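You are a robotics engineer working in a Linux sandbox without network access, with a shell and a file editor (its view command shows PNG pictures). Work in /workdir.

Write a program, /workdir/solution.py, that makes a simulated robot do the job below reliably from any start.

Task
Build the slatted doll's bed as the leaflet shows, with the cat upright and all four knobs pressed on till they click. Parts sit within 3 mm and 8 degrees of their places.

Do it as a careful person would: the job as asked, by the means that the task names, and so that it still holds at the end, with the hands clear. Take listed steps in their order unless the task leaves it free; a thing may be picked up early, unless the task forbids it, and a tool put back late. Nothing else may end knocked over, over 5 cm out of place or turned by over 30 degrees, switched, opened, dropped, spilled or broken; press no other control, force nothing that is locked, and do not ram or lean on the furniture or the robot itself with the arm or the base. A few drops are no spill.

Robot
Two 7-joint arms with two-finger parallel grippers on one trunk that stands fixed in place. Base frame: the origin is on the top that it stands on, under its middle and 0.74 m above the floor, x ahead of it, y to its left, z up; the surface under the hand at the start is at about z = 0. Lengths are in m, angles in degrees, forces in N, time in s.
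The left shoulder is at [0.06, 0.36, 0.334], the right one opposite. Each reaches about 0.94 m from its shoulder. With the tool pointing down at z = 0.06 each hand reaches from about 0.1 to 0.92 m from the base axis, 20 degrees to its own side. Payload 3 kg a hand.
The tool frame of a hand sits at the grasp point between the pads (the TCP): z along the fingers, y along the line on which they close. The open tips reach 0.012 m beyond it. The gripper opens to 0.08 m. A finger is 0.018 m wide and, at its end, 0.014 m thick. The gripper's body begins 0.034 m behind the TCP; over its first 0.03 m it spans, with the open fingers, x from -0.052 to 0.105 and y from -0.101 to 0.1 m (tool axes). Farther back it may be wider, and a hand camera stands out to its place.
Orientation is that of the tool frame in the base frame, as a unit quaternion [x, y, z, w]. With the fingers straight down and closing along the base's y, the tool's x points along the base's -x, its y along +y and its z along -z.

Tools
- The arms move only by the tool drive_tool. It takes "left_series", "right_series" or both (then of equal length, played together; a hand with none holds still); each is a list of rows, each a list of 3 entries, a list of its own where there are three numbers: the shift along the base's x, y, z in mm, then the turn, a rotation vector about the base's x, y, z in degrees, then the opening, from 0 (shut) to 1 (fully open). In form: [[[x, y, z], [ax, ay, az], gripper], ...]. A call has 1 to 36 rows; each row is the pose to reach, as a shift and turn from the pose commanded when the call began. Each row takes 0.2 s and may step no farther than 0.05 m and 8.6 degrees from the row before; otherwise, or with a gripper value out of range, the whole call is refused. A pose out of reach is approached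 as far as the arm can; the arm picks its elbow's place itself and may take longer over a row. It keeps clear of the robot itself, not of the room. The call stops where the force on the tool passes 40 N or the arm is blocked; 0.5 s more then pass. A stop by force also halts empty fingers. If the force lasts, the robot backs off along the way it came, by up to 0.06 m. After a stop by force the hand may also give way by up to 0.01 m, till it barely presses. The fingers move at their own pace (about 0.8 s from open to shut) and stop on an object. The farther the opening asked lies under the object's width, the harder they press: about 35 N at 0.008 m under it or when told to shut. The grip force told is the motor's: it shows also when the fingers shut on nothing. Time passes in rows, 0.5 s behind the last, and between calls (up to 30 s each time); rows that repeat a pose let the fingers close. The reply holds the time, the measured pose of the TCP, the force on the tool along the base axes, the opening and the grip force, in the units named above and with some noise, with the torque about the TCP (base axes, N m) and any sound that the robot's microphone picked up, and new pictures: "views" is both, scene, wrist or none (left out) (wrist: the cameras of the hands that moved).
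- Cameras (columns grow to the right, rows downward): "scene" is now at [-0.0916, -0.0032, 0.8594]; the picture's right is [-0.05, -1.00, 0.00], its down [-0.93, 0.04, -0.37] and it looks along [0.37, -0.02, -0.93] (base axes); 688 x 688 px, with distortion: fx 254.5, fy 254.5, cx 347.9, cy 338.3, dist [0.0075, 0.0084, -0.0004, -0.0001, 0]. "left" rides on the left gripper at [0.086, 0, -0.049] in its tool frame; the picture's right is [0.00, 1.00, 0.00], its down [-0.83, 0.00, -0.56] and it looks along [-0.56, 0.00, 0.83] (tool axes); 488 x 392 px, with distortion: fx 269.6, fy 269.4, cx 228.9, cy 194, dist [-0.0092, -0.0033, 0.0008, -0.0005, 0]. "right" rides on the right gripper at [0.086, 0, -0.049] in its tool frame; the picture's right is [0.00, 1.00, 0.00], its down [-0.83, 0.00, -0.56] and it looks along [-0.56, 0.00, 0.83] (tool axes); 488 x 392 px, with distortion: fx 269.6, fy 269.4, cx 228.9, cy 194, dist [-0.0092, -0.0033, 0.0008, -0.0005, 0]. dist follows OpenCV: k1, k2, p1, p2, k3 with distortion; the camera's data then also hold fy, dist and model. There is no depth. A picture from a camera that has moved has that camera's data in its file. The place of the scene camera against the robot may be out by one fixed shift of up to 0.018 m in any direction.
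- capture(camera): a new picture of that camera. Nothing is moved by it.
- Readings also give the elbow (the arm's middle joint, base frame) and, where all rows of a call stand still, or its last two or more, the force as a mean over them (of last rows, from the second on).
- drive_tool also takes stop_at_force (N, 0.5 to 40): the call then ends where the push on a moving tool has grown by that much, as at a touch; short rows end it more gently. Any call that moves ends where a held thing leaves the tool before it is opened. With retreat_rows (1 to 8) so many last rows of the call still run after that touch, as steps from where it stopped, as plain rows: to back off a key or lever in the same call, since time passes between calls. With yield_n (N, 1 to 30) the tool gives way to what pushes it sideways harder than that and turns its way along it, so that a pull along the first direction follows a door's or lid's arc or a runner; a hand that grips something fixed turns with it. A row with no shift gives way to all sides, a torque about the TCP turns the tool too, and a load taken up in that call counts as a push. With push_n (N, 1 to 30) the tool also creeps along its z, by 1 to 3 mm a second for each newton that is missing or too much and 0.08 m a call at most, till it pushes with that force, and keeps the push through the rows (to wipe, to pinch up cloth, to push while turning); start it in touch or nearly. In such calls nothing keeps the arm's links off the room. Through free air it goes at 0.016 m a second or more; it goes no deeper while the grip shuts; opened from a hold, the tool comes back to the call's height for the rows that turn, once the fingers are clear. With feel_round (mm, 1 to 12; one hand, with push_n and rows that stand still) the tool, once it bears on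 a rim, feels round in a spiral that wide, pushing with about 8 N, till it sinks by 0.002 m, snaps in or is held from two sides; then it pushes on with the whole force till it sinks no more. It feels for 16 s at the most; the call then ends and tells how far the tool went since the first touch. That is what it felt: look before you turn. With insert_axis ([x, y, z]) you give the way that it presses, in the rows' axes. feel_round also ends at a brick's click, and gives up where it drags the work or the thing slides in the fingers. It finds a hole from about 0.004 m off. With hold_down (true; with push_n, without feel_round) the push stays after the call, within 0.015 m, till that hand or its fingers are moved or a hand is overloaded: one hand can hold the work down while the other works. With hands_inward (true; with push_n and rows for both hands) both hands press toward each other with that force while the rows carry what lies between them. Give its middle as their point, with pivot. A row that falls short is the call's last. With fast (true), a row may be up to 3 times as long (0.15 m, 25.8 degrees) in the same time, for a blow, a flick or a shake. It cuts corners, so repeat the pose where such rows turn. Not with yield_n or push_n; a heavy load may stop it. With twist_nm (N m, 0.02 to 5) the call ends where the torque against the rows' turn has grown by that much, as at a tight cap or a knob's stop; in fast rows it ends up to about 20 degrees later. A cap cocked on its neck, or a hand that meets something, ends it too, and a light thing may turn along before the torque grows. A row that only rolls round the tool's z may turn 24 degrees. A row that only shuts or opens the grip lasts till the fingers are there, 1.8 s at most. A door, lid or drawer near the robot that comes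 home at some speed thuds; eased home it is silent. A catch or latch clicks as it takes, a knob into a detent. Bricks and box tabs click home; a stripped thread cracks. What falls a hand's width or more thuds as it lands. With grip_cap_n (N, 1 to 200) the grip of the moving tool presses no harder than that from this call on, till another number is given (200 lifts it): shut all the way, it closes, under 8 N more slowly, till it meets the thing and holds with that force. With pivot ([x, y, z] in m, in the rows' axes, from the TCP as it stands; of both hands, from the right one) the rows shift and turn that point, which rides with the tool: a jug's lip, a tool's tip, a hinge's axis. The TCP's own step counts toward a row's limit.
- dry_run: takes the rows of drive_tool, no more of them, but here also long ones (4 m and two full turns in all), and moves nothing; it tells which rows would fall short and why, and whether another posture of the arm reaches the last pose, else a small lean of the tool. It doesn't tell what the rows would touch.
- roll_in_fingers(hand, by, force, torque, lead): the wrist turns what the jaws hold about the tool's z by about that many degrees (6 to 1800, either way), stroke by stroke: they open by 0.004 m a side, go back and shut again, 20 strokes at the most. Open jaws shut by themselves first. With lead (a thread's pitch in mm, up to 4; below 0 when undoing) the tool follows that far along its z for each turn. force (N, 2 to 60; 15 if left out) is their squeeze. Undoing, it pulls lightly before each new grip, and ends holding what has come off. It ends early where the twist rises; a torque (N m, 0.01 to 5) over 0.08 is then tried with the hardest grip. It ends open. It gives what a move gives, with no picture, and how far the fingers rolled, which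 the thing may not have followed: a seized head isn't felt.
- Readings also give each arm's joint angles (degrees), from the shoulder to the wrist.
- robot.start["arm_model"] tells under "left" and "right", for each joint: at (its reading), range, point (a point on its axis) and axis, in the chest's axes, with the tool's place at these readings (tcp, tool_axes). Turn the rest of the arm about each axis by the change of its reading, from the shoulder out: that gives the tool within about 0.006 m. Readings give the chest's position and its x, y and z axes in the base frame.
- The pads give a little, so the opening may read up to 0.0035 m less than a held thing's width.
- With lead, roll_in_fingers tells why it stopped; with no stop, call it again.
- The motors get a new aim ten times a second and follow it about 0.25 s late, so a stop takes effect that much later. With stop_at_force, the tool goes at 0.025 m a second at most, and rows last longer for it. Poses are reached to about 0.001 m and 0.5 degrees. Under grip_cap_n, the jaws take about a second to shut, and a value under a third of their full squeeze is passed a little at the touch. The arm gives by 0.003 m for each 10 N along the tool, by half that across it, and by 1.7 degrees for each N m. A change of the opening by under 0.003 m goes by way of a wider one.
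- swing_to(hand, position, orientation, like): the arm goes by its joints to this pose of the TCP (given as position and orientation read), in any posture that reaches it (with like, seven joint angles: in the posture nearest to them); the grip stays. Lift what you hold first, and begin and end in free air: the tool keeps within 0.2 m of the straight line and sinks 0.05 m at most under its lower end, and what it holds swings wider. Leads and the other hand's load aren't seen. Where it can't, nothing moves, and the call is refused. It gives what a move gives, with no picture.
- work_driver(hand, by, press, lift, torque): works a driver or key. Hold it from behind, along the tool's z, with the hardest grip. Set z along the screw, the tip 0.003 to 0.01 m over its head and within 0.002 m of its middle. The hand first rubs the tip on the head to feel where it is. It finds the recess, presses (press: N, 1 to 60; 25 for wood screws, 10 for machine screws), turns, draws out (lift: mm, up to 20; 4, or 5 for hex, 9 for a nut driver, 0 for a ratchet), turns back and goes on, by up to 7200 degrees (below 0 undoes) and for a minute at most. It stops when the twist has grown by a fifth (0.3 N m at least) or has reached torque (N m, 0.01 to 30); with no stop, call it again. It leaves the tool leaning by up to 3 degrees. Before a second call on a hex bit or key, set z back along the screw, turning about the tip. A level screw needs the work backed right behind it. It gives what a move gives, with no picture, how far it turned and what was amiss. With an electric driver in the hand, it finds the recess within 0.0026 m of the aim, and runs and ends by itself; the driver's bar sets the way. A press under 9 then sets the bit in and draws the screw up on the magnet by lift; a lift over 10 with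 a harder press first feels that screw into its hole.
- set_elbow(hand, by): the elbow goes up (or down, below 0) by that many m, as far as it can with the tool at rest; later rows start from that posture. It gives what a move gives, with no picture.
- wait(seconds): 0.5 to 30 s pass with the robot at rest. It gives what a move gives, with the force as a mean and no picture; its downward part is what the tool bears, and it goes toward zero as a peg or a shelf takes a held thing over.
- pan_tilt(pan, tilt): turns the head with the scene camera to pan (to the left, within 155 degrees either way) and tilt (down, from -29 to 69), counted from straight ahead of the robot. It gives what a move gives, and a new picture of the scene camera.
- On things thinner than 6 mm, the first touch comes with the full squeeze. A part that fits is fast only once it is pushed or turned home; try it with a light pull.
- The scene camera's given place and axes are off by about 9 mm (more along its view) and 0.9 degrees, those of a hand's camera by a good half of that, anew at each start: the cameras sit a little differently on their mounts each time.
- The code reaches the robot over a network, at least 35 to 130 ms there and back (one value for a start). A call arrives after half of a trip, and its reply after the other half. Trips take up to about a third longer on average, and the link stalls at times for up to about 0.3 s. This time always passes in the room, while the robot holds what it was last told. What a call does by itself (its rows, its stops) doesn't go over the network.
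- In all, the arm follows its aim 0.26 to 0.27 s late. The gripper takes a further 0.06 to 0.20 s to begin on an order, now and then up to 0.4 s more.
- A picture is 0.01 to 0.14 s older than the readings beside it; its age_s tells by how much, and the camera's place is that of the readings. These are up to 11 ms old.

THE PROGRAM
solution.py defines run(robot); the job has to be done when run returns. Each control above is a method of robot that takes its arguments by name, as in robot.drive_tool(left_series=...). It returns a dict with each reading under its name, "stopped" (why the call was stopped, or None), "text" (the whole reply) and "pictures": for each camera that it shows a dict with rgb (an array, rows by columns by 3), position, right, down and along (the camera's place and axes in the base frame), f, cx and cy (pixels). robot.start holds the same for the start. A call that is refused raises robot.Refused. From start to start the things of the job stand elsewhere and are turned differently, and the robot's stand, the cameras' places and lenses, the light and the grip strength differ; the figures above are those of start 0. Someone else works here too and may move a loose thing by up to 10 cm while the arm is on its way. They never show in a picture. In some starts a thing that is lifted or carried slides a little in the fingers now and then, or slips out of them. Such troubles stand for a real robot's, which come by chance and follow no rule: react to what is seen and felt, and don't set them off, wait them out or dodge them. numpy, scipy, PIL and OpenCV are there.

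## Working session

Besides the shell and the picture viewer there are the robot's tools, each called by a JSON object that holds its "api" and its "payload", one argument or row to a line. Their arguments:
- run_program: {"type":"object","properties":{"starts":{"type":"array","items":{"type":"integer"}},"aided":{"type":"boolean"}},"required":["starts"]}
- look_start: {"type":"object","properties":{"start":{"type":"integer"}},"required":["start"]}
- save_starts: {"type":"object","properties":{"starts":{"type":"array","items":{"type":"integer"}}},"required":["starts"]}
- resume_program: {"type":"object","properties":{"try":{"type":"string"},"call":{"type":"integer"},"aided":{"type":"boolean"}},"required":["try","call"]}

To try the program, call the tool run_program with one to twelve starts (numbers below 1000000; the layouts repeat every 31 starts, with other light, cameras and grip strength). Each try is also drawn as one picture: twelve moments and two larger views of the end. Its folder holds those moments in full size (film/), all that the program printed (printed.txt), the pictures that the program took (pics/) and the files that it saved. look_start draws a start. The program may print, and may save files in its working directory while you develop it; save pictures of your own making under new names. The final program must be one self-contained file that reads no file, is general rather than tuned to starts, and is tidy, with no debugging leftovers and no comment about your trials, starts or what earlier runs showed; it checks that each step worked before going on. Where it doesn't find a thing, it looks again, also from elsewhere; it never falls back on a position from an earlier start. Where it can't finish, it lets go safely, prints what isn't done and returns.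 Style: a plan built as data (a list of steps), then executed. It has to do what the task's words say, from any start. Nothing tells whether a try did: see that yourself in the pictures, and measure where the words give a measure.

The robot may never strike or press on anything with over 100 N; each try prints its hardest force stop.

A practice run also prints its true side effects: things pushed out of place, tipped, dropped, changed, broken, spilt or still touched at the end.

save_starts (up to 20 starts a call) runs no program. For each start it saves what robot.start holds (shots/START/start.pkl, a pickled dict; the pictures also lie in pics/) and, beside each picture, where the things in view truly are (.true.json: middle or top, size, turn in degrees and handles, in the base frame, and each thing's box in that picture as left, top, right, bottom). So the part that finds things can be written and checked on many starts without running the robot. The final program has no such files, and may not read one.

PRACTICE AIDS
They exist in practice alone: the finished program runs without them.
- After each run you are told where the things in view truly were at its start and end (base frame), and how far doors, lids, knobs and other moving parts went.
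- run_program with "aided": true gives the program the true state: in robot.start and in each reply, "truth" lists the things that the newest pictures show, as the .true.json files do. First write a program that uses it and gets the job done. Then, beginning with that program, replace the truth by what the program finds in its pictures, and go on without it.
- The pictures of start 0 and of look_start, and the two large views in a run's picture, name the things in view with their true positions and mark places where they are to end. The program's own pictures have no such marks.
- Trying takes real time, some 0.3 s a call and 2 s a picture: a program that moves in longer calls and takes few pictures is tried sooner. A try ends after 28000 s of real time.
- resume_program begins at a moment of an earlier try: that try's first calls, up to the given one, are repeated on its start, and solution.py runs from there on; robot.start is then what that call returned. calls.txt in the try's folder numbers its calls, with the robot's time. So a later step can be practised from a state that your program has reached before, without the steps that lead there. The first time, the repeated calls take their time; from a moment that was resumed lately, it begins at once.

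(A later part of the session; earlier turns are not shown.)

```bash
cd /workdir && cat src/e_view.py src/i_find.py
```

```text
# ---------------------------------------------------------------- pictures and fitting shapes to them

TO_LINEAR = ((np.arange(256) / 255) ** 2.2).astype(np.float32)
PAINTS = {"table": [((0, 0, 0), (0.24, 0.3, 9))],
          "orange": [((0.76, -1.8, 0), (0.38, 0.9, 9))],
          "brown": [((0.68, -0.5, -0.8), (0.2, 0.3, 1.5))],
          "purple": [((0.47, 0.65, 0), (0.35, 0.35, 9))],
          "pink": [((1.05, 0.22, 0), (0.45, 0.25, 9))],
          "pale": [((0.37, -0.55, 0.3), (0.17, 0.25, 1.5)), ((0.52, -0.74, 0.4), (0.16, 0.22, 0.8))],
          "white": [((0.13, -0.09, 1.0), (0.2, 0.2, 0.8)), ((0.29, -0.19, 0.2), (0.17, 0.17, 0.65))]}


class Camera:
    """What has been learnt of a camera: how it sits on its mount, and the tint that the table has in it."""

    def __init__(self):
        self.mount_error, self.tints = np.zeros(6), []


class View:
    """A picture from a hand's camera. What is learnt of that camera later on applies to it as well."""

    def __init__(self, picture, source, tool, body):
        axes = Rotation.from_matrix(np.array([picture["right"], picture["down"], picture["along"]]).T).as_matrix()
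        self.lens, self.source, self.body = picture, source, body
        self.light = TO_LINEAR[picture["rgb"]]
        self.tool = pose(tool[:3, 3], axes @ MOUNT[:3, :3].T)
        self.nominal = self.tool @ MOUNT
        if self.nominal[2, 3] > 0.33:
            source.tints.append(np.median(self.log_colours()[:260:4, ::4].reshape(-1, 3), 0))

    @property
    def camera(self):
        return self.nominal @ twist(self.source.mount_error)

    def log_colours(self):
        """Per pixel the logarithms of red to green, of blue to green and of the brightness."""
        mix = np.float32([[1, -1, 0], [0, -1, 1], [1 / 3] * 3])
        return cv2.transform(np.log(cv2.GaussianBlur(self.light, (0, 0), 0.8) + 0.003), mix)

    def colours(self):
        """The same, as differences from the table round about, which takes out the light and the camera's cast."""
        colours = self.log_colours()
        small, tint = colours[4::8, 4::8].copy(), np.median(self.source.tints, 0).astype(np.float32)
        table = np.zeros_like(small) + np.float32([tint[0], tint[1], np.median(small[..., 2])])
        width = min(0.05 * self.lens["f"] / self.nominal[2, 3] / 8, 12)
        for spread in ((0.17, 0.2, 9), (0.1, 0.12, 0.5), (0.08, 0.1, 0.35)):
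            weight = np.exp(-0.5 * (((small - table) / np.float32(spread)) ** 2).sum(2, keepdims=True))
            table = ((cv2.GaussianBlur(small * weight, (0, 0), width) + 0.01 * table)
                     / (cv2.GaussianBlur(weight, (0, 0), width)[..., None] + 0.01))
        return colours - cv2.resize(table, colours.shape[1::-1])

    def uncovered(self, boxes):
        """A mask of the pixels that show neither these boxes nor the robot."""
        boxes, mask = boxes + self.body, np.ones(self.light.shape[:2], np.float32)
        own = CORNERS[:, None] * boxes.half[:, None, None] + boxes.skin[:, None, None, None] * STAR
        where = inverse(self.camera) @ boxes.where
        for seen in own.reshape(len(boxes), -1, 3) @ where[:, :3, :3].transpose(0, 2, 1) + where[:, None, :3, 3]:
            if seen[:, 2].max() > 0.01:
                pixels = seen[:, :2] / np.maximum(seen[:, 2:], 0.01) * self.lens["f"] + [self.lens["cx"], self.lens["cy"]]
                cv2.fillConvexPoly(mask, cv2.convexHull(pixels.round().astype(np.int32)), 0)
        return mask

    def edge_field(self):
        """Per pixel, the doubled angle across the edge there as a vector: about 1 long on an edge of any contrast."""
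        soft = cv2.GaussianBlur(np.log(self.light + 0.01), (0, 0), 0.7)
        across, down = (cv2.Scharr(soft, -1, *way, scale=1 / 32) for way in ((1, 0), (0, 1)))
        xx, yy, xy = (across * across).sum(2), (down * down).sum(2), (across * down).sum(2)
        level = 1.6 * cv2.GaussianBlur(xx + yy, (0, 0), 1.6) + 4 * np.median(xx + yy) + 0.001
        return np.dstack([xx - yy, 2 * xy]) / level[..., None]

    def project(self, points, camera=None):
        """Pixels of points in the base frame; far outside the picture for points that it can't show."""
        seen = apply(inverse(self.camera if camera is None else camera), points)
        depth = np.maximum(seen[..., 2], 0.005)
        a, b = np.clip(seen[..., 0] / depth, -2, 2), np.clip(seen[..., 1] / depth, -2, 2)
        a = np.where(seen[..., 2] > 0.005, a, 2.0)
        k1, k2, p1, p2 = self.lens["dist"][:4]
        r2 = a * a + b * b
        bulge = 1 + k1 * r2 + k2 * r2 * r2
        u = self.lens["f"] * (a * bulge + 2 * p1 * a * b + p2 * (r2 + 2 * a * a)) + self.lens["cx"]
        v = self.lens["fy"] * (b * bulge + p1 * (r2 + 2 * b * b) + 2 * p2 * a * b) + self.lens["cy"]
        return np.stack([u, v], -1)

    def inside(self, pixels, border=2):
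        height, width = self.light.shape[:2]
        return ((pixels >= border) & (pixels < [width - 1 - border, height - 1 - border])).all(-1)


def likeness(colours, paint):
    """How much colours, as differences from the table's, look like a paint: from 0 to 1."""
    misses = [(((colours - middle) / spread) ** 2).sum(-1) for middle, spread in np.float32(PAINTS[paint])]
    return 1 / (1 + np.min(misses, 0) ** 3)


def sample(image, pixels, method=cv2.INTER_LINEAR):
    """The image's values at a two-dimensional array of pixels."""
    pixels = pixels.astype(np.float32)
    return cv2.remap(image, pixels[..., 0], pixels[..., 1], method, borderMode=cv2.BORDER_REPLICATE)


def visible_edges(view, shape, at, blockers, spacing=3.0):
    """Edge points (in the shape's axes) that the view shows, their pixels and their normals in the picture."""
    eye = view.camera[:3, 3]
    own_eye = apply(inverse(at), eye)
    points, tangents = shape.edges(own_eye, view.lens["f"], spacing)
    world = apply(at, points)
    pixels = view.project(world)
    run = view.project(apply(at, points + 1e-4 * tangents)) - pixels
    keep = view.inside(pixels) & (np.abs(run).max(1) > 0)
    keep[keep] = ~hidden(points[keep], own_eye, shape.cores, -0.4 * MM)
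    keep[keep] = ~hidden(world[keep], eye, view.body + blockers, 0.7 * MM)
    run = unit(run[keep])
    return points[keep], pixels[keep], np.stack([-run[:, 1], run[:, 0]], 1)


def contrast_across(view, pixels, normals, reach):
    """The change of colour at quarter pixels along each normal, up to reach to both sides."""
    steps = np.arange(-reach - 1.0, reach + 1.01, 0.25)
    lines = pixels[:, None] + steps[None, :, None] * normals[:, None]
    along = normals[:, None, ::-1] * [1, -1]
    profile = sum(sample(view.light, lines + k * along, cv2.INTER_CUBIC) for k in (-1, 0, 1)) / 3
    profile /= np.sqrt(np.maximum(profile.mean(1, keepdims=True), 0) + 0.01)
    return steps[2:-2], np.linalg.norm(profile[:, 4:] - profile[:, :-4], axis=2)


def match_edges(view, pixels, normals, reach):
    """How far along its normal each point's edge is in the picture, and how much that is worth (0 to 1)."""
    steps, change = contrast_across(view, pixels, normals, reach)
    middle = change[:, 2:-2]
    peaks = (middle >= change[:, 1:-3]) & (middle >= change[:, 3:-1])
    merit = peaks * np.sqrt(middle) * np.exp(-0.7 * (steps[2:-2] / reach) ** 2)
    rows, best = np.arange(len(pixels)), merit.argmax(1) + 2
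    before, top, after = change[rows, best - 2], change[rows, best], change[rows, best + 2]
    offset = steps[best] + np.clip(0.25 * (before - after) / np.minimum(before - 2 * top + after, -1e-6), -0.3, 0.3)
    return offset, np.clip((top - 0.015) / 0.06, 0, 1) * (merit.max(1) > 0)


def fit(model, spread, reaches=(3.0, 2.0, 1.5)):
    """Fits parameters, expected at zero with this spread, to the edges in pictures.

    model(values) lists (view, camera pose, shape, its pose, boxes in the way).
    Returns the values, their covariance and the share of the edges that the pictures bear out.
    """
    spread = np.array(spread, float)
    values, information, agreement = np.zeros(len(spread)), np.eye(len(spread)), 0.0
    for reach in reaches:
        matches = []
        for view, camera, shape, at, blockers in model(values * spread):
            seen_at = view.camera @ inverse(camera) @ at
            points, pixels, normals = visible_edges(view, shape, seen_at, blockers.moved(seen_at @ inverse(at)))
            offset, worth = match_edges(view, pixels, normals, reach) if len(points) else (np.zeros(0),) * 2
            matches.append((points, pixels + offset[:, None] * normals, normals, worth))
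        worth = np.concatenate([m[3] for m in matches])
        if worth.sum() < 6:
            return values * spread, np.diag(spread ** 2), 0.0

        def misses(x):
            return np.concatenate([((view.project(apply(at, points), camera) - aim) * normals).sum(1)
                                   for (view, camera, _, at, _), (points, aim, normals, _) in
                                   zip(model(x * spread), matches)])

        miss = misses(values)
        slopes = np.stack([misses(values + 1e-3 * e) - miss for e in np.eye(len(values))], 1) / 1e-3
        step = np.zeros(len(values))
        for scale in np.geomspace(reach / 2, reach / 5, 6):
            weight = worth / (1 + ((miss + slopes @ step) / scale) ** 2) ** 1.5
            information = (slopes.T * weight) @ slopes + np.eye(len(values))
            step = -np.linalg.solve(information, slopes.T @ (weight * miss) + values)
        values = values + step
        agreement = float((np.sqrt(worth) * (np.abs(miss + slopes @ step) < 0.8)).mean())
    return values * spread, np.linalg.inv(information) * np.outer(spread, spread), agreement


def search(views, shape, at, blockers, reach, turn_reach=0.0, step=None, doubt=8, plane=None):
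    """Slides and turns a shape in the x-y plane of a pose, by default the level; gives the pose that suits best.

    The score is a mean over the edge points in view and so many more (doubt) that count for nothing.
    """
    plane = shift(*apply(at, shape.middle)) if plane is None else plane
    pixel_sizes = [np.linalg.norm(view.nominal[:3, 3] - plane[:3, 3]) / view.lens["f"] for view in views]
    step = step or max(reach / 8, 0.6 * min(pixel_sizes))
    line = np.arange(-np.ceil(reach / step), np.ceil(reach / step) + 1) * step
    slides = np.stack(np.meshgrid(line, line), -1).reshape(-1, 2)
    lever = np.linalg.norm(apply(inverse(plane) @ at, shape.corners)[:, :2], axis=1).max()
    count = int(np.ceil(np.radians(turn_reach) * lever / (1.5 * step)))
    turned = [plane @ turn("z", angle) @ inverse(plane) @ at for angle in np.linspace(-turn_reach, turn_reach, 2 * count + 1)]
    total, counts = np.zeros((len(turned), len(slides))), np.full((len(turned), 1), doubt)
    for view, pixel in zip(views, pixel_sizes):
        field = None
        for k, candidate in enumerate(turned):
            points, pixels, normals = visible_edges(view, shape, candidate, blockers, max(2, shape.radius / pixel / 16))
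            if not len(points):
                continue
            if field is None:
                field = cv2.GaussianBlur(view.edge_field, (0, 0), max(0.3, 0.5 * step / pixel))
            world = apply(candidate, points)
            slopes = np.stack([view.project(world + 1e-3 * e) - pixels for e in plane[:3, :2].T], 1) / 1e-3
            doubled = np.stack([normals[:, 0] ** 2 - normals[:, 1] ** 2, 2 * normals[:, 0] * normals[:, 1]], 1)
            total[k] += np.einsum("psk,pk->s", sample(field, pixels[:, None] + slides @ slopes), np.float32(doubled))
            counts[k] += len(points)
    i, j = np.unravel_index((total / counts).argmax(), total.shape)
    return shift(*plane[:3, :2] @ slides[j]) @ turned[i], float(total[i, j] / counts[i, 0])


# ---------------------------------------------------------------- finding things in pictures

CELL = 0.0025
WHOLE_TABLE = np.array([[-0.1, -0.85], [0.75, 1.1]])
LIKELY, SURE = 0.42, 0.62
UNEXPECTED, EXPECTED = 0.3, 0.55
FREE_SPREAD = (0.004, 0.004, 0.004, 0.08, 0.08, 0.08)


def overhead(views, paint, height, region, blockers):
    """A map of a level: how much of the paint the pictures show at each cell, and how many of them show the cell."""
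    xs, ys = (np.arange(low, high, CELL) for low, high in region.T)
    votes, count = np.zeros((2, len(xs), len(ys)), np.float32)
    corners = np.stack(np.meshgrid(region[0, 0] + CELL * (np.arange(len(xs) // 4 + 1) * 4 + 1.5),
                                   region[0, 1] + CELL * (np.arange(len(ys) // 4 + 1) * 4 + 1.5), height,
                                   indexing="ij"), -1)[:, :, 0]
    for view in views:
        pixels = cv2.resize(np.float32(view.project(corners)), None, fx=4, fy=4)[:len(xs), :len(ys)]
        shown = cv2.remap(view.uncovered(blockers), pixels, None, cv2.INTER_LINEAR)
        votes += shown * sample(likeness(view.colours, paint), pixels)
        count += shown
    return votes, count


def footprint(shape, at):
    """A mask of the cells that a shape covers from above, about its middle."""
    size = int(shape.radius / CELL) + 5
    mask = np.zeros((2 * size + 1,) * 2, np.uint8)
    pieces = shape.hulls or np.split(shape.corners, len(shape.boxes))
    for piece in pieces:
        cells = ((piece - shape.middle) @ at[:2, :3].T / CELL + size)[:, ::-1]
        cv2.fillConvexPoly(mask, cv2.convexHull((cells * 16).astype(np.int32)), 1, shift=4)
    return mask


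def proposals(views, kind, rest, region, blockers, most):
    """The poses, in one way of resting, at which patches of the kind's paint have its outline: a list for each."""
    middle = apply(rest, kind.shape.middle)
    votes, count = overhead(views, kind.paint, middle[2] + 0.2 * (middle[2] - rest_height(kind, rest)), region, blockers)
    share = votes / (count + 0.6)
    lever = np.linalg.norm((apply(rest, kind.shape.corners) - middle)[:, :2], axis=1).max()
    period = 360 / kind.alike if abs(rest[2, 2]) > 0.9 else 360
    yaws = np.arange(0, period, min(30.0, np.degrees(0.011 / lever)))
    best, best_yaw = np.zeros((2,) + share.shape, np.float32)
    for yaw in yaws:
        mask = footprint(kind.shape, turn("z", yaw) @ rest)
        inner = cv2.erode(mask, np.ones((2, 2))) if mask.sum() > 60 else mask
        ring = cv2.dilate(mask, np.ones((7, 7))) - cv2.dilate(mask, np.ones((3, 3)))
        match = cv2.filter2D(share, -1, np.float32(inner / inner.sum() - 0.8 * ring / ring.sum()))
        best_yaw[match > best] = yaw
        best = np.maximum(best, match)
    cells = np.argwhere((best == ndimage.maximum_filter(best, 9)) & (best > max(0.15, 0.25 * best.max())))
    cells = sorted(cells, key=lambda cell: -best[tuple(cell)])[:most]
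    flips = (0, 180) if period > 180 else (0,)
    return [[shift(*region[0] + CELL * cell) @ turn("z", best_yaw[tuple(cell)] + flip) @ shift(*-middle[:2]) @ rest
             for flip in flips] for cell in cells]


def rest_height(kind, at):
    return apply(at, np.concatenate(kind.shape.hulls or [kind.shape.corners]))[:, 2].min()


def paint_share(views, kind, at, blockers):
    """How much of a thing that the pictures can show has its paint, and how many pictures' worth they show."""
    cores = kind.shape.cores
    sizes = cores.half.prod(1)
    random = np.random.default_rng(0)
    which = random.choice(len(cores), 60, p=sizes / sizes.sum())
    points = apply(at, cores.where[which, :3, 3] + random.uniform(-1, 1, (60, 3)) * np.maximum(cores.half[which] - 0.002, 0))
    shares = [np.zeros(0)]
    for view in views:
        pixels = view.project(points)
        shown = view.inside(pixels) & ~hidden(points, view.camera[:3, 3], view.body + blockers)
        shares.append(likeness(sample(view.colours, pixels[None])[0], kind.paint)[shown])
    shares = np.concatenate(shares)
    return float(shares.sum() / (len(shares) + 3)), len(shares) / len(points)


def best_views(views, kind, at, blockers, most=4):
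    """The pictures that show most of a thing's edges, for its size in them."""
    worth = [len(visible_edges(view, kind.shape, at, blockers, 4.0)[0]) for view in views]
    return [views[k] for k in np.argsort(worth)[::-1][:most] if worth[k] >= 4]


def borne_out(views, kind, at, blockers, agreement, trust):
    """How well pictures bear out a thing's pose (0 to 1), by its fitted edges, its outline and its paint. Glare and
    shade hide the paint, so for a thing that is expected there, a greater share (trust) is granted without it."""
    painted, shown = paint_share(views, kind, at, blockers)
    outline = search(views, kind.shape, at, blockers, 0.0)[1]
    print('   ', kind.name, at[:3, 3].round(3), round(at[2, 2], 2), 'agree %.2f outline %.2f paint %.2f shown %.1f' % (agreement, outline, painted, shown)) if VERBOSE > 1 else 0  #DEV
    return (agreement + outline) / 2 * min(1.0, trust + painted) * min(1.0, 0.65 + shown / 4)


def follow(views, kind, at, blockers, reach, turn_reach, trust=UNEXPECTED):
    """Fixes a resting thing that is about at a pose. Gives its pose and how well the pictures bear it out (0 to 1)."""
    views = best_views(views, kind, at, blockers)
    if not views:
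        return at, 0.0
    turns = turn_reach > 0 and (kind.alike < ROUND or abs(at[2, 2]) < 0.9)
    at = search(views, kind.shape, at, blockers, reach, turn_reach * turns)[0]
    spread = np.multiply(LEVEL_SPREAD, [1, 1, max(turns, 1e-3)])
    values, _, agreement = fit(lambda v: [(view, view.camera, kind.shape, on_level(at, v), blockers) for view in views], spread)
    return on_level(at, values), borne_out(views, kind, on_level(at, values), blockers, agreement, trust)


def follow_freely(views, kind, at, blockers, spread=FREE_SPREAD, trust=UNEXPECTED):
    """The same for a thing that may also be higher, lower or tilted."""
    def placed(values):
        return at @ shift(*kind.shape.middle) @ twist(values) @ shift(*-kind.shape.middle)

    values, _, agreement = fit(lambda v: [(view, view.camera, kind.shape, placed(v), blockers) for view in views],
                               spread, (6.0, 4.0, 2.5, 1.5))
    return placed(values), borne_out(views, kind, placed(values), blockers, agreement, trust)


def follow_leaning(views, kind, at, blockers):
    """The same for a part that leans in a socket."""
    views = best_views(views, kind, at, blockers, 5)
    for first in (2, 1, 2) if views else ():
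        plane = at @ pose((0, 0, 0.006), np.roll(np.eye(3), -first, 1))
        at = search(views, kind.shape, at, blockers, 0.002, 14.0, 0.001, plane=plane)[0]
    return follow_freely(views, kind, at, blockers) if views else (at, 0.0)


def track_frame(views, at, blockers):
    """The frame's pose from close by, where it was last seen or a few millimetres off; and how sure that is."""
    def fitted(start, reaches):
        values, _, agreement = fit(lambda v: [(view, view.camera, FRAME.shape, on_level(start, v), blockers)
                                              for view in views], [0.002, 0.002, 0.005], reaches)
        return on_level(start, values), agreement

    found = fitted(at, (4.0, 2.5, 1.5))
    if found[1] < 0.8:
        slid = search(views, FRAME.shape, at, blockers, 0.009, 4.0)[0]
        found = max(found, fitted(slid, (3.0, 2.0, 1.5)), key=lambda item: item[1])
    return found


def find(views, kind, blockers, region=WHOLE_TABLE, wanted=1, least=LIKELY):
    """The likeliest poses of so many things of a kind, as (score, pose)."""
    found = []
    for rest in kind.rests:
        for guesses in proposals(views, kind, rest, region, blockers, wanted + 4):
            for guess in guesses:
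                lever = np.linalg.norm(np.ptp(apply(guess, kind.shape.corners)[:, :2], axis=0)) / 2
                at, score = follow(views, kind, guess, blockers, 0.006, min(45.0, np.degrees(0.014 / lever)))
                found = distinct(kind, found + [(score, at)])
            if sum(score > SURE for score, _ in found) >= wanted:
                return found[:wanted]
    return [(score, at) for score, at in found[:wanted] if score > least]


def painted_points(views, paint, region, blockers, same_paint):
    """Points in space that the pictures show in a paint for which no known thing accounts, and how surely."""
    lines = [np.arange(low, high, 0.004) for low, high in (*region.T, (0.003, 0.14))]
    points = np.stack(np.meshgrid(*lines), -1).reshape(-1, len(lines[2]), 3).astype(np.float32)
    votes = []
    for view in views:
        pixels, painted = view.project(points), likeness(view.colours, paint)
        against = (1 - painted) * (0.6 + 1.4 * likeness(view.colours, "table"))
        vote = sample(np.float32(painted * view.uncovered(same_paint) - against), pixels)
        votes.append((vote * view.inside(pixels)).ravel().astype(np.float32))
    keep = np.maximum(votes, 0).sum(0) > 1.5
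    points = points.reshape(-1, 3)[keep]
    merit = sum(vote[keep] * ~hidden(points, view.camera[:3, 3], view.body + blockers) for view, vote in zip(views, votes))
    return points[merit > 1.5], merit[merit > 1.5]


def streaks(points, merit, length, most=3):
    """The middles and directions of the straight streaks, of about this length, that hold most of the points."""
    random, found = np.random.default_rng(0), []
    while len(found) < most and len(points) > 15:
        best = np.zeros(len(points))
        for a, b in points[random.integers(len(points), size=(300, 2))]:
            along = (points - (a + b) / 2) @ unit(b - a)
            aside = np.linalg.norm(points - (a + b) / 2 - np.outer(along, unit(b - a)), axis=1)
            weights = merit * np.exp(-(aside / 0.014) ** 4) * (np.abs(along) < 0.6 * length)
            best = weights if weights.sum() > best.sum() else best
        middle = np.average(points, 0, best)
        way = np.linalg.eigh(np.cov(points.T, aweights=best))[1][:, 2]
        found.append((middle + way * np.percentile((points[best > 0.5] - middle) @ way, (1, 99)).mean(), way))
        points, merit = points[best < 0.01], merit[best < 0.01]
    return found


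def find_tumbled(views, kind, blockers, same_paint, region):
    """The likeliest pose of a part that may lie on other things or lean against them, as (score, pose)."""
    shape, found = kind.shape, [(0.0, None)]
    sizes = np.ptp(shape.corners, axis=0)
    for middle, way in streaks(*painted_points(views, kind.paint, region, blockers, same_paint), sizes.max()):
        across = unit(np.cross(UP, way) + 1e-6)
        streak = np.array([way, across, np.cross(way, across)]).T
        for rest, flip in itertools.product(kind.rests, (0, 180)):
            long = rest[:3, shape.long_axis]
            at = turn("z", flip - np.degrees(np.arctan2(long[1], long[0]))) @ pose(axes=rest[:3, :3]) @ shift(*-shape.middle)
            is_long = sizes.max() > 0.06 and abs(long[2]) < 0.5
            at = pose(middle, streak if is_long else np.eye(3)) @ at
            some = best_views(views, kind, at, blockers, 5)
            if some and not (flip and kind.alike == 2 and rest[2, 2] > 0.9):
                turns = (30, 6, 6, 15) if is_long else (0, 6, 90, 0)
                for first, reach, turn_reach in zip((1, 2, 0, 1), (0.012, 0.012, 0.016, 0.004), turns):
                    plane = pose(apply(at, shape.middle), np.roll(streak if is_long else np.eye(3), -first, 1))
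                    at = search(some, shape, at, blockers, reach, turn_reach, plane=plane)[0]
                at, score = follow_freely(some, kind, at, blockers)
                height, gap = rest_height(kind, at), gaps(shape.cores.moved(at), blockers).min()
                deepest = 0.0135 if at[2, 2] > 0.95 and kind in SOCKETS else 0.0075
                if height > -0.003 and gap > -deepest and min(height, gap) < 0.006:
                    found.append((score, at))
        if max(score for score, _ in found) > SURE:
            break
    return max(found, key=lambda item: item[0])


def ears_on_top(views, at, blockers):
    """How much more the panel's faces darken where the cat's ears belong than at the same spots upside down."""
    spots = np.array([[[(0, side * y, 34 + level * z) for y in ys for z in (14, 17, 20) for side in (-1, 1)]
                       for ys in ((10, 12, 14), (24, 27, 30))] for level in (1, -1)]) * MM
    votes, weights = [0.0], [1e-6]
    for view in views:
        eye = apply(inverse(at), view.camera[:3, 3]) - PANEL.shape.middle
        points = apply(at, spots.reshape(-1, 3) + (0.003 * np.sign(eye[0]), 0, 0))
        pixels = view.project(points)
        shown = (view.inside(pixels) & ~hidden(points, view.camera[:3, 3], view.body + blockers)).reshape(2, 2, -1)
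        if shown.mean(2).min() > 0.3:
            light = (sample(view.colours, pixels[None])[0, :, 2].reshape(2, 2, -1) * shown).sum(2) / shown.sum(2)
            votes.append(light[0, 1] - light[0, 0] - light[1, 1] + light[1, 0])
            weights.append(eye[0] ** 2 / (eye @ eye) ** 2)
    return float(np.average(votes, weights=weights))


def right_way_up(views, kind, at, blockers):
    """A part's pose; the panel's, whose outline doesn't tell, with its top at the cat's ears."""
    note("  ears %.2f" % ears_on_top(views, at, blockers), end="") if kind is PANEL else 0  #DEV
    return at @ kind.shape.rolled(180) if kind is PANEL and ears_on_top(views, at, blockers) < 0 else at


def distinct(kind, found):
    """The surest first, and none that takes the room of a surer one."""
    kept, cores = [], kind.shape.cores
    for score, at in sorted(found, key=lambda item: -item[0]):
        if all(gaps(cores.moved(at), cores.moved(other)).min() > -0.002 for _, other in kept):
            kept.append((score, at))
    return kept


def find_leaflets(views):
    """The leaflets that stand along the far side of the table."""
    def best(at, *reaches):
        some = best_views(views, LEAFLET, at, Boxes(), 4)
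        return search(some, LEAFLET.shape, at, Boxes(), *reaches, doubt=100) if some else (at, 0.0)

    def apart_from(found, distance):
        kept = []
        for at, score in sorted(found, key=lambda item: -item[1]):
            if all(np.abs(at[:2, 3] - other[:2, 3]).max() > distance for other, _ in kept):
                kept.append((at, score))
        return kept

    rough = [best(shift(x, y), 0.055, 5.0, 0.007) for x in (0.47, 0.56, 0.65) for y in np.arange(-0.9, 1.0, 0.1)]
    exact = [best(at, 0.014, 2.0, 0.002) for at, _ in apart_from(rough, 0.015)[:12]]
    print('leaflets', [(at[:2, 3].round(3).tolist(), round(score, 2)) for at, score in apart_from(exact, 0.015)[:6]]) if VERBOSE else 0  #DEV
    return [at for at, score in apart_from(exact, 0.4) if score > 0.25]


def find_clutter(views, known):
    """Boxes over whatever else lies on the table: low ones over narrow patches, tall ones over wide patches."""
    region = np.array([[0.0, WHOLE_TABLE[0, 1]], [0.7, WHOLE_TABLE[1, 1]]])
    votes, count = overhead(views, "table", 0.015, region, known.grown(0.002))
    mask = cv2.morphologyEx(np.uint8((votes < 0.25 * count) & (count > 0.9)), cv2.MORPH_OPEN, np.ones((3, 3)))
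    labels, count = ndimage.label(mask)
    inset = ndimage.distance_transform_edt(mask) * CELL
    patches, boxes = [np.argwhere(labels == k + 1) for k in range(count)], Boxes()
    while patches:
        cells = patches.pop()
        middle, size, angle = cv2.minAreaRect(np.float32(cells))
        if len(cells) < 0.7 * size[0] * size[1] and min(size) * CELL > 0.03:
            along = cells[:, np.ptp(cells, axis=0).argmax()]
            patches += [cells[along <= along.mean()], cells[along > along.mean()]]
            continue
        height = 0.17 if inset[tuple(cells.T)].max() > 0.025 else 0.032
        at = shift(*region[0] + CELL * np.array(middle), height / 2) @ turn("z", angle)
        is_shadow = gaps(Boxes(at, (0, 0, height / 2)), known)[0] < 0.018 and min(size) * CELL < 0.025
        if not is_shadow:
            boxes += Boxes(at, ((size[0] + 1) * CELL / 2, (size[1] + 1) * CELL / 2, height / 2))
    return boxes
```

```bash
cd /workdir && cat src/j_bench.py src/f_reach.py src/z_plan.py
```

```text
# ---------------------------------------------------------------- what is known of the work top

KIT = {PANEL: 1, TALL_POST: 2, SLAT: 4, HEAD_RAIL: 1, LATH: 5, FOOT_RAIL: 1, SHORT_POST: 2, CAP: 2, BALL: 2}
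UNSEEN = box((-400, -2000, 0), (1200, 2000, 150)) + box((500, -2000, 0), (1200, 2000, 290))
SEATED_SPREAD = (0.0005, 0.001, 0.003, 0.03, 0.005, 0.005)
LEVEL_TOLERANCE = 0.0028


def is_within(point, region):
    return bool(((region[0] < point[:2]) & (point[:2] < region[1])).all())


class Thing:
    """A thing at a pose. One that stands in a socket of the holder can't be turned much against it. A loose part
    is free once it is known not to get shut in. A held one has an origin, and is askew if it sits badly in the hand."""

    def __init__(self, kind, at, in_holder=False):
        self.kind, self.at, self.in_holder = kind, at, in_holder
        self.is_free, self.is_askew, self.origin = False, False, None

    def followed(self, views, blockers, reach):
        """Its pose as the pictures show it, if it is still about where it was, and how well they bear that out."""
        can_turn = self.kind is PANEL or not self.in_holder
        return follow(views, self.kind, self.at, blockers, reach, 4.0 * can_turn, EXPECTED)

    @property
    def boxes(self):
        return self.kind.shape.boxes.moved(self.at)

    @property
    def middle(self):
        return apply(self.at, self.kind.shape.middle)


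class Bench:
    """The frame with the parts built into it (posed in its axes), the loose parts, those that are held or missed,
    and all else on the table: clutter, which may yet turn out to be a part, and what is foreign to the job."""

    def __init__(self):
        self.frame, self.holder, self.holder_home, self.leaflets = None, None, None, []
        self.built, self.loose, self.missed, self.clutter, self.foreign = [], [], [], Boxes(), UNSEEN
        self.held = dict.fromkeys(HANDS)

    def things(self):
        return [thing for thing in [self.frame, self.holder] + self.leaflets + self.loose + self.built if thing]

    def known(self, *left_out):
        def boxes(things):
            return joined(thing.boxes for thing in things if thing and thing not in left_out)

        standing = boxes([self.frame, self.holder] + self.leaflets + self.loose)
        return standing + boxes(self.built).moved(self.frame.at) if self.frame else standing

    def obstacles(self, *left_out):
        return self.known(*left_out) + self.clutter + self.foreign

    def riders(self, thing):
        """A thing and the parts that go along when it is slid."""
        if thing is self.frame:
            return [thing] + self.built + [part for part in self.loose if rest_height(part.kind, part.at) > 0.03]
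        return [thing] + [part for part in self.loose if part.in_holder and thing is self.holder]

    def is_covered(self, part):
        """Whether something reaches over a loose part, so that lifting it would lift that too."""
        others = self.known(part)
        lifted = part.boxes.moved([shift(z=height) for height in (0.01, 0.02, 0.03, 0.04)])
        return gaps(lifted, others[gaps(others, part.boxes) > 0]).min() < -0.001

    def slid(self, thing, offset):
        """The bench as it would be with a thing slid over the table."""
        def then(other):
            return Thing(other.kind, shift(*offset) @ other.at, other.in_holder) if other in self.riders(thing) else other

        bench = copy.copy(self)
        bench.frame, bench.holder, bench.loose = then(self.frame), then(self.holder), [then(part) for part in self.loose]
        return bench

    def parts(self, kind):
        return [part for part in self.loose if part.kind is kind]

    def open_seats(self, step):
        return [seat for seat in step.seats if all(part.at is not seat for part in self.built)]

    def lacking(self, kind):
        return KIT[kind] - sum(part.kind is kind for part in self.built + self.loose + list(self.held.values()) if part)

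    def is_complete(self):
        return not any(self.lacking(kind) for kind in KIT)

    def miss(self, part):
        self.loose.remove(part)
        self.missed.append(part)

    def find_holder(self, views):
        """The holder is taken the way round in which its sockets hold the most."""
        def filled(at):
            return sum(paint_share(views, kind, at @ socket, Boxes())[0] for kind in SOCKETS for socket in SOCKETS[kind])

        guesses = sum(proposals(views, HOLDER, HOLDER.rests[0], WHOLE_TABLE, self.known(), 3), [])
        if guesses:
            at = max(guesses, key=filled)
            content = joined(kind.shape.boxes.moved(at @ socket) for kind in SOCKETS for socket in SOCKETS[kind])
            at, score = follow(views, HOLDER, at, self.known() + content, 0.012, 5.0)
            print('holder', round(score, 2), round(filled(at), 1)) if VERBOSE else 0  #DEV
            self.holder = Thing(HOLDER, at) if score > 0.3 else None
            self.holder_home = apply(at, HOLDER.shape.middle)

    def find_in_holder(self, views):
        expected = [Thing(kind, self.holder.at @ socket, True) for kind in SOCKETS for socket in SOCKETS[kind] if self.holder]
        for part in expected:
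            others = self.known() + joined(other.boxes for other in expected if other is not part)
            if self.lacking(part.kind) and all(np.linalg.norm(part.middle - o.middle) > 0.02 for o in self.loose):
                at, score = part.followed(views, others, 0.003)
                print(part.kind.name, round(score, 2), (at - part.at)[:2, 3] * 1e3) if VERBOSE else 0  #DEV
                if score > LIKELY:
                    self.loose.append(Thing(part.kind, at, True))

    def find_loose(self, views, kind, region=WHOLE_TABLE):
        """Adds the parts of a kind that are lacking, as far as the pictures show them."""
        if self.lacking(kind):
            found = find(views, kind, self.known() + self.foreign, region, self.lacking(kind))
            print(kind.name, [(round(float(s), 2), round(a[2, 2])) for s, a in found]) if VERBOSE else 0  #DEV
            self.loose += [Thing(kind, right_way_up(views, kind, at, self.known())) for _, at in found]

    def find_fallen(self, views, kind, region):
        """The same from pictures taken all round a region, in which parts may also lie on other things."""
        while self.lacking(kind):
            blockers = self.known() + self.foreign
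            found = find(views, kind, blockers, region, least=0.0)
            found += [part.followed(views, blockers, 0.004)[::-1] for part in self.missed if part.kind is kind
                      and is_within(part.middle, region) and gaps(kind.shape.cores.moved(part.at), blockers).min() > -0.003]
            if all(score < 0.7 for score, _ in found):
                same_paint = self.known(*(thing for thing in self.things() if thing.kind.paint != kind.paint))
                found.append(find_tumbled(views, kind, blockers, same_paint, region))
            score, at = max(found, key=lambda item: item[0])
            note("  fallen", kind.name, np.round([s for s, _ in found], 2), "" if at is None else (apply(at, kind.shape.middle).round(3), at[2, :3].round(2)))  #DEV
            if score < LIKELY:
                return
            self.loose.append(Thing(kind, right_way_up(views, kind, at, blockers)))

    def fit_at_seat(self, views, part, spread, trust=EXPECTED):
        """A built part's pose in these pictures, how sure that is, and how far its corners are off their level."""
        shape, seat, blockers = part.kind.shape, self.frame.at @ part.at, self.known(part)
        upright = pose(apply(seat, shape.middle), seat[:3, [1, 2, 0]])
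        starts = (seat, search(views, shape, seat, blockers, 0.008, 3.0, plane=upright)[0])
        at, score = max((follow_freely(views, part.kind, start, blockers, spread, trust) for start in starts),
                        key=lambda found: found[1])
        note(" | %.2f" % score, (apply(inverse(seat) @ at, shape.middle) / MM - shape.middle / MM).round(1), "%.1f" % (np.abs(apply(at - seat, shape.corners)[:, 2]).max() / MM), end="")  #DEV
        return at, score, np.abs(apply(at - seat, shape.corners)[:, 2]).max()

    def find_seated(self, views, step):
        """Counts a part as built in that was lacking, or taken for loose, but sits in one of a step's open seats."""
        for seat in () if step.joint.clicks else self.open_seats(step):
            part, at, rest = Thing(step.kind, seat), self.frame.at @ seat, copy.copy(self)
            rest.loose = [other for other in self.loose if other.kind is not step.kind
                          or np.linalg.norm(other.middle - apply(at, step.kind.shape.middle)) > 0.02]
            some = best_views(views, step.kind, at, rest.known()) if rest.lacking(step.kind) else []
            if len(some) > 1:
                note("\n  seated?", step.kind.name, end="")  #DEV
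                _, score, off = rest.fit_at_seat(some, part, SEATED_SPREAD, UNEXPECTED)
                if score > 0.5 and off < LEVEL_TOLERANCE:
                    self.loose, self.built = rest.loose, self.built + [part]

    def update(self, views, region):
        """Brings up to date what these pictures show of a region. Parts that are no longer there are missed."""
        for thing in filter(None, [self.frame, self.holder] + self.loose):
            others = self.known(thing)
            painted, shown = paint_share(views, thing.kind, thing.at, others)
            if shown < 1.5 or not is_within(thing.middle, region):
                continue
            at, score = thing.followed(views, others, 0.004)
            if score > LIKELY:
                change = at @ inverse(thing.at)
                for rider in self.riders(thing) if thing is self.holder else [thing]:
                    rider.at = change @ rider.at
            elif thing.kind not in KIT:
                note("  moved", thing.kind.name, round(score, 2))  #DEV
                self.find_again(views, thing, region)
            elif score < 0.3 and painted < 0.5 and thing in self.loose:
                note("  gone", thing.kind.name, round(score, 2), thing.middle.round(3))  #DEV
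                self.miss(thing)
        self.find_in_holder(views)

    def find_again(self, views, thing, region):
        """Finds the frame or the holder after it was moved, taking it that it wasn't turned end for end."""
        others = joined(other.boxes for other in self.leaflets + self.loose if not other.in_holder)
        for _, at in find(views, thing.kind, others, region, least=0.3):
            thing.at = at if (at[:2, 0] @ thing.at[:2, 0]) > 0 else at @ turn("z", 180)
            if thing is self.holder:
                self.loose = [part for part in self.loose if not part.in_holder]

    def sort_clutter(self):
        """Forgets the clutter that has turned out to be a part. Once all parts are known, the rest is foreign."""
        self.clutter = self.clutter[gaps(self.clutter, joined(part.boxes for part in self.loose)) > 0]
        if self.is_complete():
            self.clutter, self.foreign, self.missed = Boxes(), self.foreign + self.clutter, []

    def take_stock(self, views):
        self.leaflets, self.foreign = [Thing(LEAFLET, at) for at in find_leaflets(views)], Boxes()
        self.find_holder(views)
        self.find_in_holder(views)
        for kind in KIT:
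            self.find_loose(views, kind)
        parts = joined(part.boxes for part in self.loose + [self.frame])
        self.leaflets = [leaflet for leaflet in self.leaflets if gaps(leaflet.boxes, parts).min() > -0.01]
        self.clutter = find_clutter(views, self.known())
        self.sort_clutter()


# ---------------------------------------------------------------- where an arm can be, and its ways

PARKED = np.array([0.0, -30, -62, 112, -25, 78, -45])
ARM_MARGIN, BODY_MARGIN, TRAVEL_MARGIN = 0.012, 0.010, 0.015
LINK_MARGIN, OTHER_ARM_MARGIN, PEDESTAL_MARGIN = 0.024, 0.015, 0.03
OWN_MARGINS = ((0, 4, 0.03), (0, 6, 0.025), (2, 6, 0.01))
LEAST_REACH, CROWDED = 0.246, 0.25


def from_shoulder(hand, tools):
    """How far the wrist is from a shoulder, for tool poses."""
    wrists = tools[..., :3, 3] - WRIST_TO_TOOL[2] * tools[..., :3, 2]
    return np.linalg.norm(wrists - SHOULDER[hand], axis=-1)


def parked_boxes(hand):
    return arm_boxes(hand, PARKED) + hand_boxes(0.08).moved(tool_pose(hand, PARKED))


class Arm:
    """One arm among obstacles, with the jaws at some opening and perhaps a load (boxes in the tool's axes)."""

    def __init__(self, hand, things, other_arm, opening=0.08, load=Boxes()):
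        self.hand, self.things, self.opening, self.load = hand, things + TABLE, opening, load
        self.foreign = MAST + other_arm
        self.body = MAST + other_arm.grown(OTHER_ARM_MARGIN) + PEDESTALS.grown(PEDESTAL_MARGIN)

    def hand_room(self, tools):
        """For tool poses, the least room from the hand and its load to the things and to the robot's body."""
        tools = np.reshape(tools, (-1, 4, 4))
        tips, palm = finger_boxes(self.opening) + self.load, PALM + WRIST.grown(0.004)
        return (room_at(tools, tips + palm, self.things),
                np.minimum(room_at(tools, palm, self.body), room_at(tools, tips, self.foreign + PEDESTALS + BULGES)))

    def links_room(self, joints):
        """For rows of joint angles, the least room that the links have beyond their margins."""
        poses = link_poses(self.hand, joints)
        rooms = [from_shoulder(self.hand, poses[:, 6]) - LEAST_REACH]
        around = self.things.grown(ARM_MARGIN) + self.foreign.grown(LINK_MARGIN)
        for k, link in LINKS[self.hand].items():
            others = around if k < 4 else around + PEDESTALS.grown(ARM_MARGIN)
            rooms.append(room_at(poses[:, k], link, others, 0.001))
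        for k, j, margin in OWN_MARGINS:
            link = LINKS[self.hand].get(j, PALM + WRIST)
            rooms.append(room_at(np.linalg.inv(poses[:, k]) @ poses[:, j], link, LINKS[self.hand][k].grown(margin), 0.001))
        return np.min(rooms, 0)

    def posture(self, tool, near=None, limit=12.0):
        """The easiest free posture for a tool pose and its strain; with near, one that is also close to that."""
        rows = postures(self.hand, tool, 3.0)
        costs = strain(rows) + (0 if near is None else (((rows - near) / 25) ** 2).sum(1))
        order = np.argsort(costs)[:(costs < limit).sum()]
        for some in (order[:1], order[1:40:3]):
            free = some[self.links_room(rows[some]) > 0] if len(some) else some
            if len(free):
                return rows[free[0]], float(costs[free[0]])
        return None, np.inf

    def column(self, tool, joints, rise):
        """Postures along a straight shift of the tool, 3 cm apart at most, or None where the arm can't follow."""
        rows = [joints]
        count = int(np.ceil(np.linalg.norm(rise) / 0.03))
        for k in range(1, count + 1):
            rows.append(self.posture(shift(*np.multiply(rise, k / count)) @ tool, rows[-1], 26.0)[0])
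            if rows[-1] is None or np.abs(rows[-1] - rows[-2]).max() > 25:
                return None
        return rows

    def clear(self, start, end, growth=0.1):
        """Whether the even turn of all joints from one posture to another is free. Where an end has less room than
        the margins ask for, the room has to grow on the way from there."""
        rows = np.linspace(start, end, int(np.abs(end - start) @ [0.8, 0.8, 0.5, 0.5, 0.3, 0.3, 0.15] / 1.2) + 3)
        tools = link_poses(self.hand, rows)[:, 6]
        gone = np.append(0, np.linalg.norm(np.diff(tools[:, :3, 3], axis=0), axis=1).cumsum())

        def enough(room):
            least = np.minimum(room[0] + growth * gone, room[-1] + growth * (gone[-1] - gone))
            return (room >= np.minimum(0, least - 0.002)).all()

        things, body = self.hand_room(tools)
        return enough(things - TRAVEL_MARGIN) and enough(body - BODY_MARGIN) and enough(self.links_room(rows))

    def room(self, joints):
        """The least room that a posture leaves beyond the margins for travel."""
        things, body = self.hand_room(tool_pose(self.hand, joints))
        return min(things[0] - TRAVEL_MARGIN, body[0] - BODY_MARGIN, self.links_room(joints)[0])

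    def ladder(self, joints):
        """Postures that take the tool up from a posture in steps, as far as the arm gets."""
        rungs, tool = [joints], tool_pose(self.hand, joints)
        out = unit((tool[:3, 3] - SHOULDER[self.hand]) * [1, 1, 0])
        steps = ((0 * out, 0.06), (0.04 * out, 0.06), (-0.04 * out, 0.06), ((0.05, 0, 0), 0.03), (0 * out, 0.025),
                 (0.05 * out, 0.02), (-0.05 * out, 0.02))
        while tool[2, 3] < 0.42 and len(rungs) < 12:
            for aside, up in steps:
                higher = shift(*aside[:2], up) @ tool
                rung = self.posture(higher, rungs[-1], 45.0)[0]
                if (rung is not None and self.room(rung) > min(0, self.room(rungs[-1]) - 0.001)
                        and self.clear(rungs[-1], rung, 0.0)):
                    rungs, tool = rungs + [rung], higher
                    break
            else:
                break
        return rungs

    def way(self, start, end, random, roundabout=False):
        """Postures to swing through, from the one after start to end; None if no free way is found."""
        if not roundabout and self.clear(start, end):
            return [end]
        up, down = self.ladder(start), self.ladder(end)
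        pairs = sorted(itertools.product(range(len(up)), range(len(down))), key=lambda p: sum(p) + max(p))
        for i, j in pairs[1:] * (not roundabout):
            if self.clear(up[i], down[j]):
                return self.straightened(up[:i + 1] + down[j::-1])
        for attempt in range(150):
            i, j = random.integers(len(up)), random.integers(len(down))
            via = up[i] + random.uniform() * (down[j] - up[i])
            via += random.uniform(0, 0.7) * (np.array([via[0], -15, 0, 105, 0, 70, via[6]]) - via)
            via = np.clip(via + random.normal(size=7) * (8 + attempt / 6), JOINT_LOW + 10, JOINT_HIGH - 10)
            if self.room(via) > 0 and self.clear(up[i], via) and self.clear(via, down[j]):
                return self.straightened(up[:i + 1] + [via]) + self.straightened([via] + down[j::-1])
        return None

    def straightened(self, rows):
        out, i = [], 0
        while i < len(rows) - 1:
            i = next(j for j in range(len(rows) - 1, i, -1) if j == i + 1 or self.clear(rows[i], rows[j]))
            out.append(rows[i])
        return out


def camera_pose(target, distance, azimuth, lean):
    """The tool pose from which its camera looks at a point: toward the azimuth, leaning from straight down."""
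    camera = shift(*target) @ turn("z", azimuth) @ turn("y", -lean) @ DOWN @ turn("z", 90) @ shift(z=-distance)
    return camera @ inverse(MOUNT)


# ---------------------------------------------------------------- the plan

class Step:
    """A step of the leaflet: parts of one kind, their seats in the frame's axes (given in mm), and how they go in."""

    def __init__(self, name, kind, xs, ys, z, joint):
        self.name, self.kind, self.joint = name, kind, joint
        self.seats = [shift(x * MM, y * MM, z * MM) for x in xs for y in ys]


HEAD, FOOT, MIDDLE, SIDES = [-POST_X], [POST_X], [0], [-POST_Y, POST_Y]
PLAN = [
    Step("lay the laths in the frame", LATH, LATH_XS, MIDDLE, 44, Joint(6, 12, 0.7)),
    Step("stand the tall posts at the head", TALL_POST, HEAD, SIDES, 35, Joint(15, 11, 6)),
    Step("stand the slats between them", SLAT, HEAD, SLAT_YS, 34, Joint(16, 11, 6)),
    Step("put the head rail on", HEAD_RAIL, HEAD, MIDDLE, 135, Joint(26, 14, 1)),
    Step("stand the short posts at the foot", SHORT_POST, FOOT, SIDES, 35, Joint(15, 11, 6)),
    Step("stand the cat panel between them", PANEL, FOOT, MIDDLE, 34, Joint(16, 11, 3)),
    Step("put the foot rail on", FOOT_RAIL, FOOT, MIDDLE, 95, Joint(26, 14, 1)),
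    Step("press the ball knobs on at the head", BALL, HEAD, SIDES, 151.2, Joint(10, 7.5, 6.5, clicks=True)),
    Step("press the flat knobs on at the foot", CAP, FOOT, SIDES, 111.2, Joint(10, 7.5, 6.5, clicks=True)),
]


def run(robot):
    builder = Builder(robot)
    try:
        builder.survey()
        dump(builder)  #DEV
        for number in range(len(PLAN)):
            builder.carry_out(PLAN[number:])
    except Trouble as trouble:
        print(f"Stopped: {trouble}.")
    finally:
        builder.stand_clear()
    left = [step.name for step in PLAN if builder.bench.open_seats(step)]
    left += ["press a knob on again"] * bool(builder.to_press)
    print("Not done: " + "; ".join(left) + "." if left else "The bed is built.")
```

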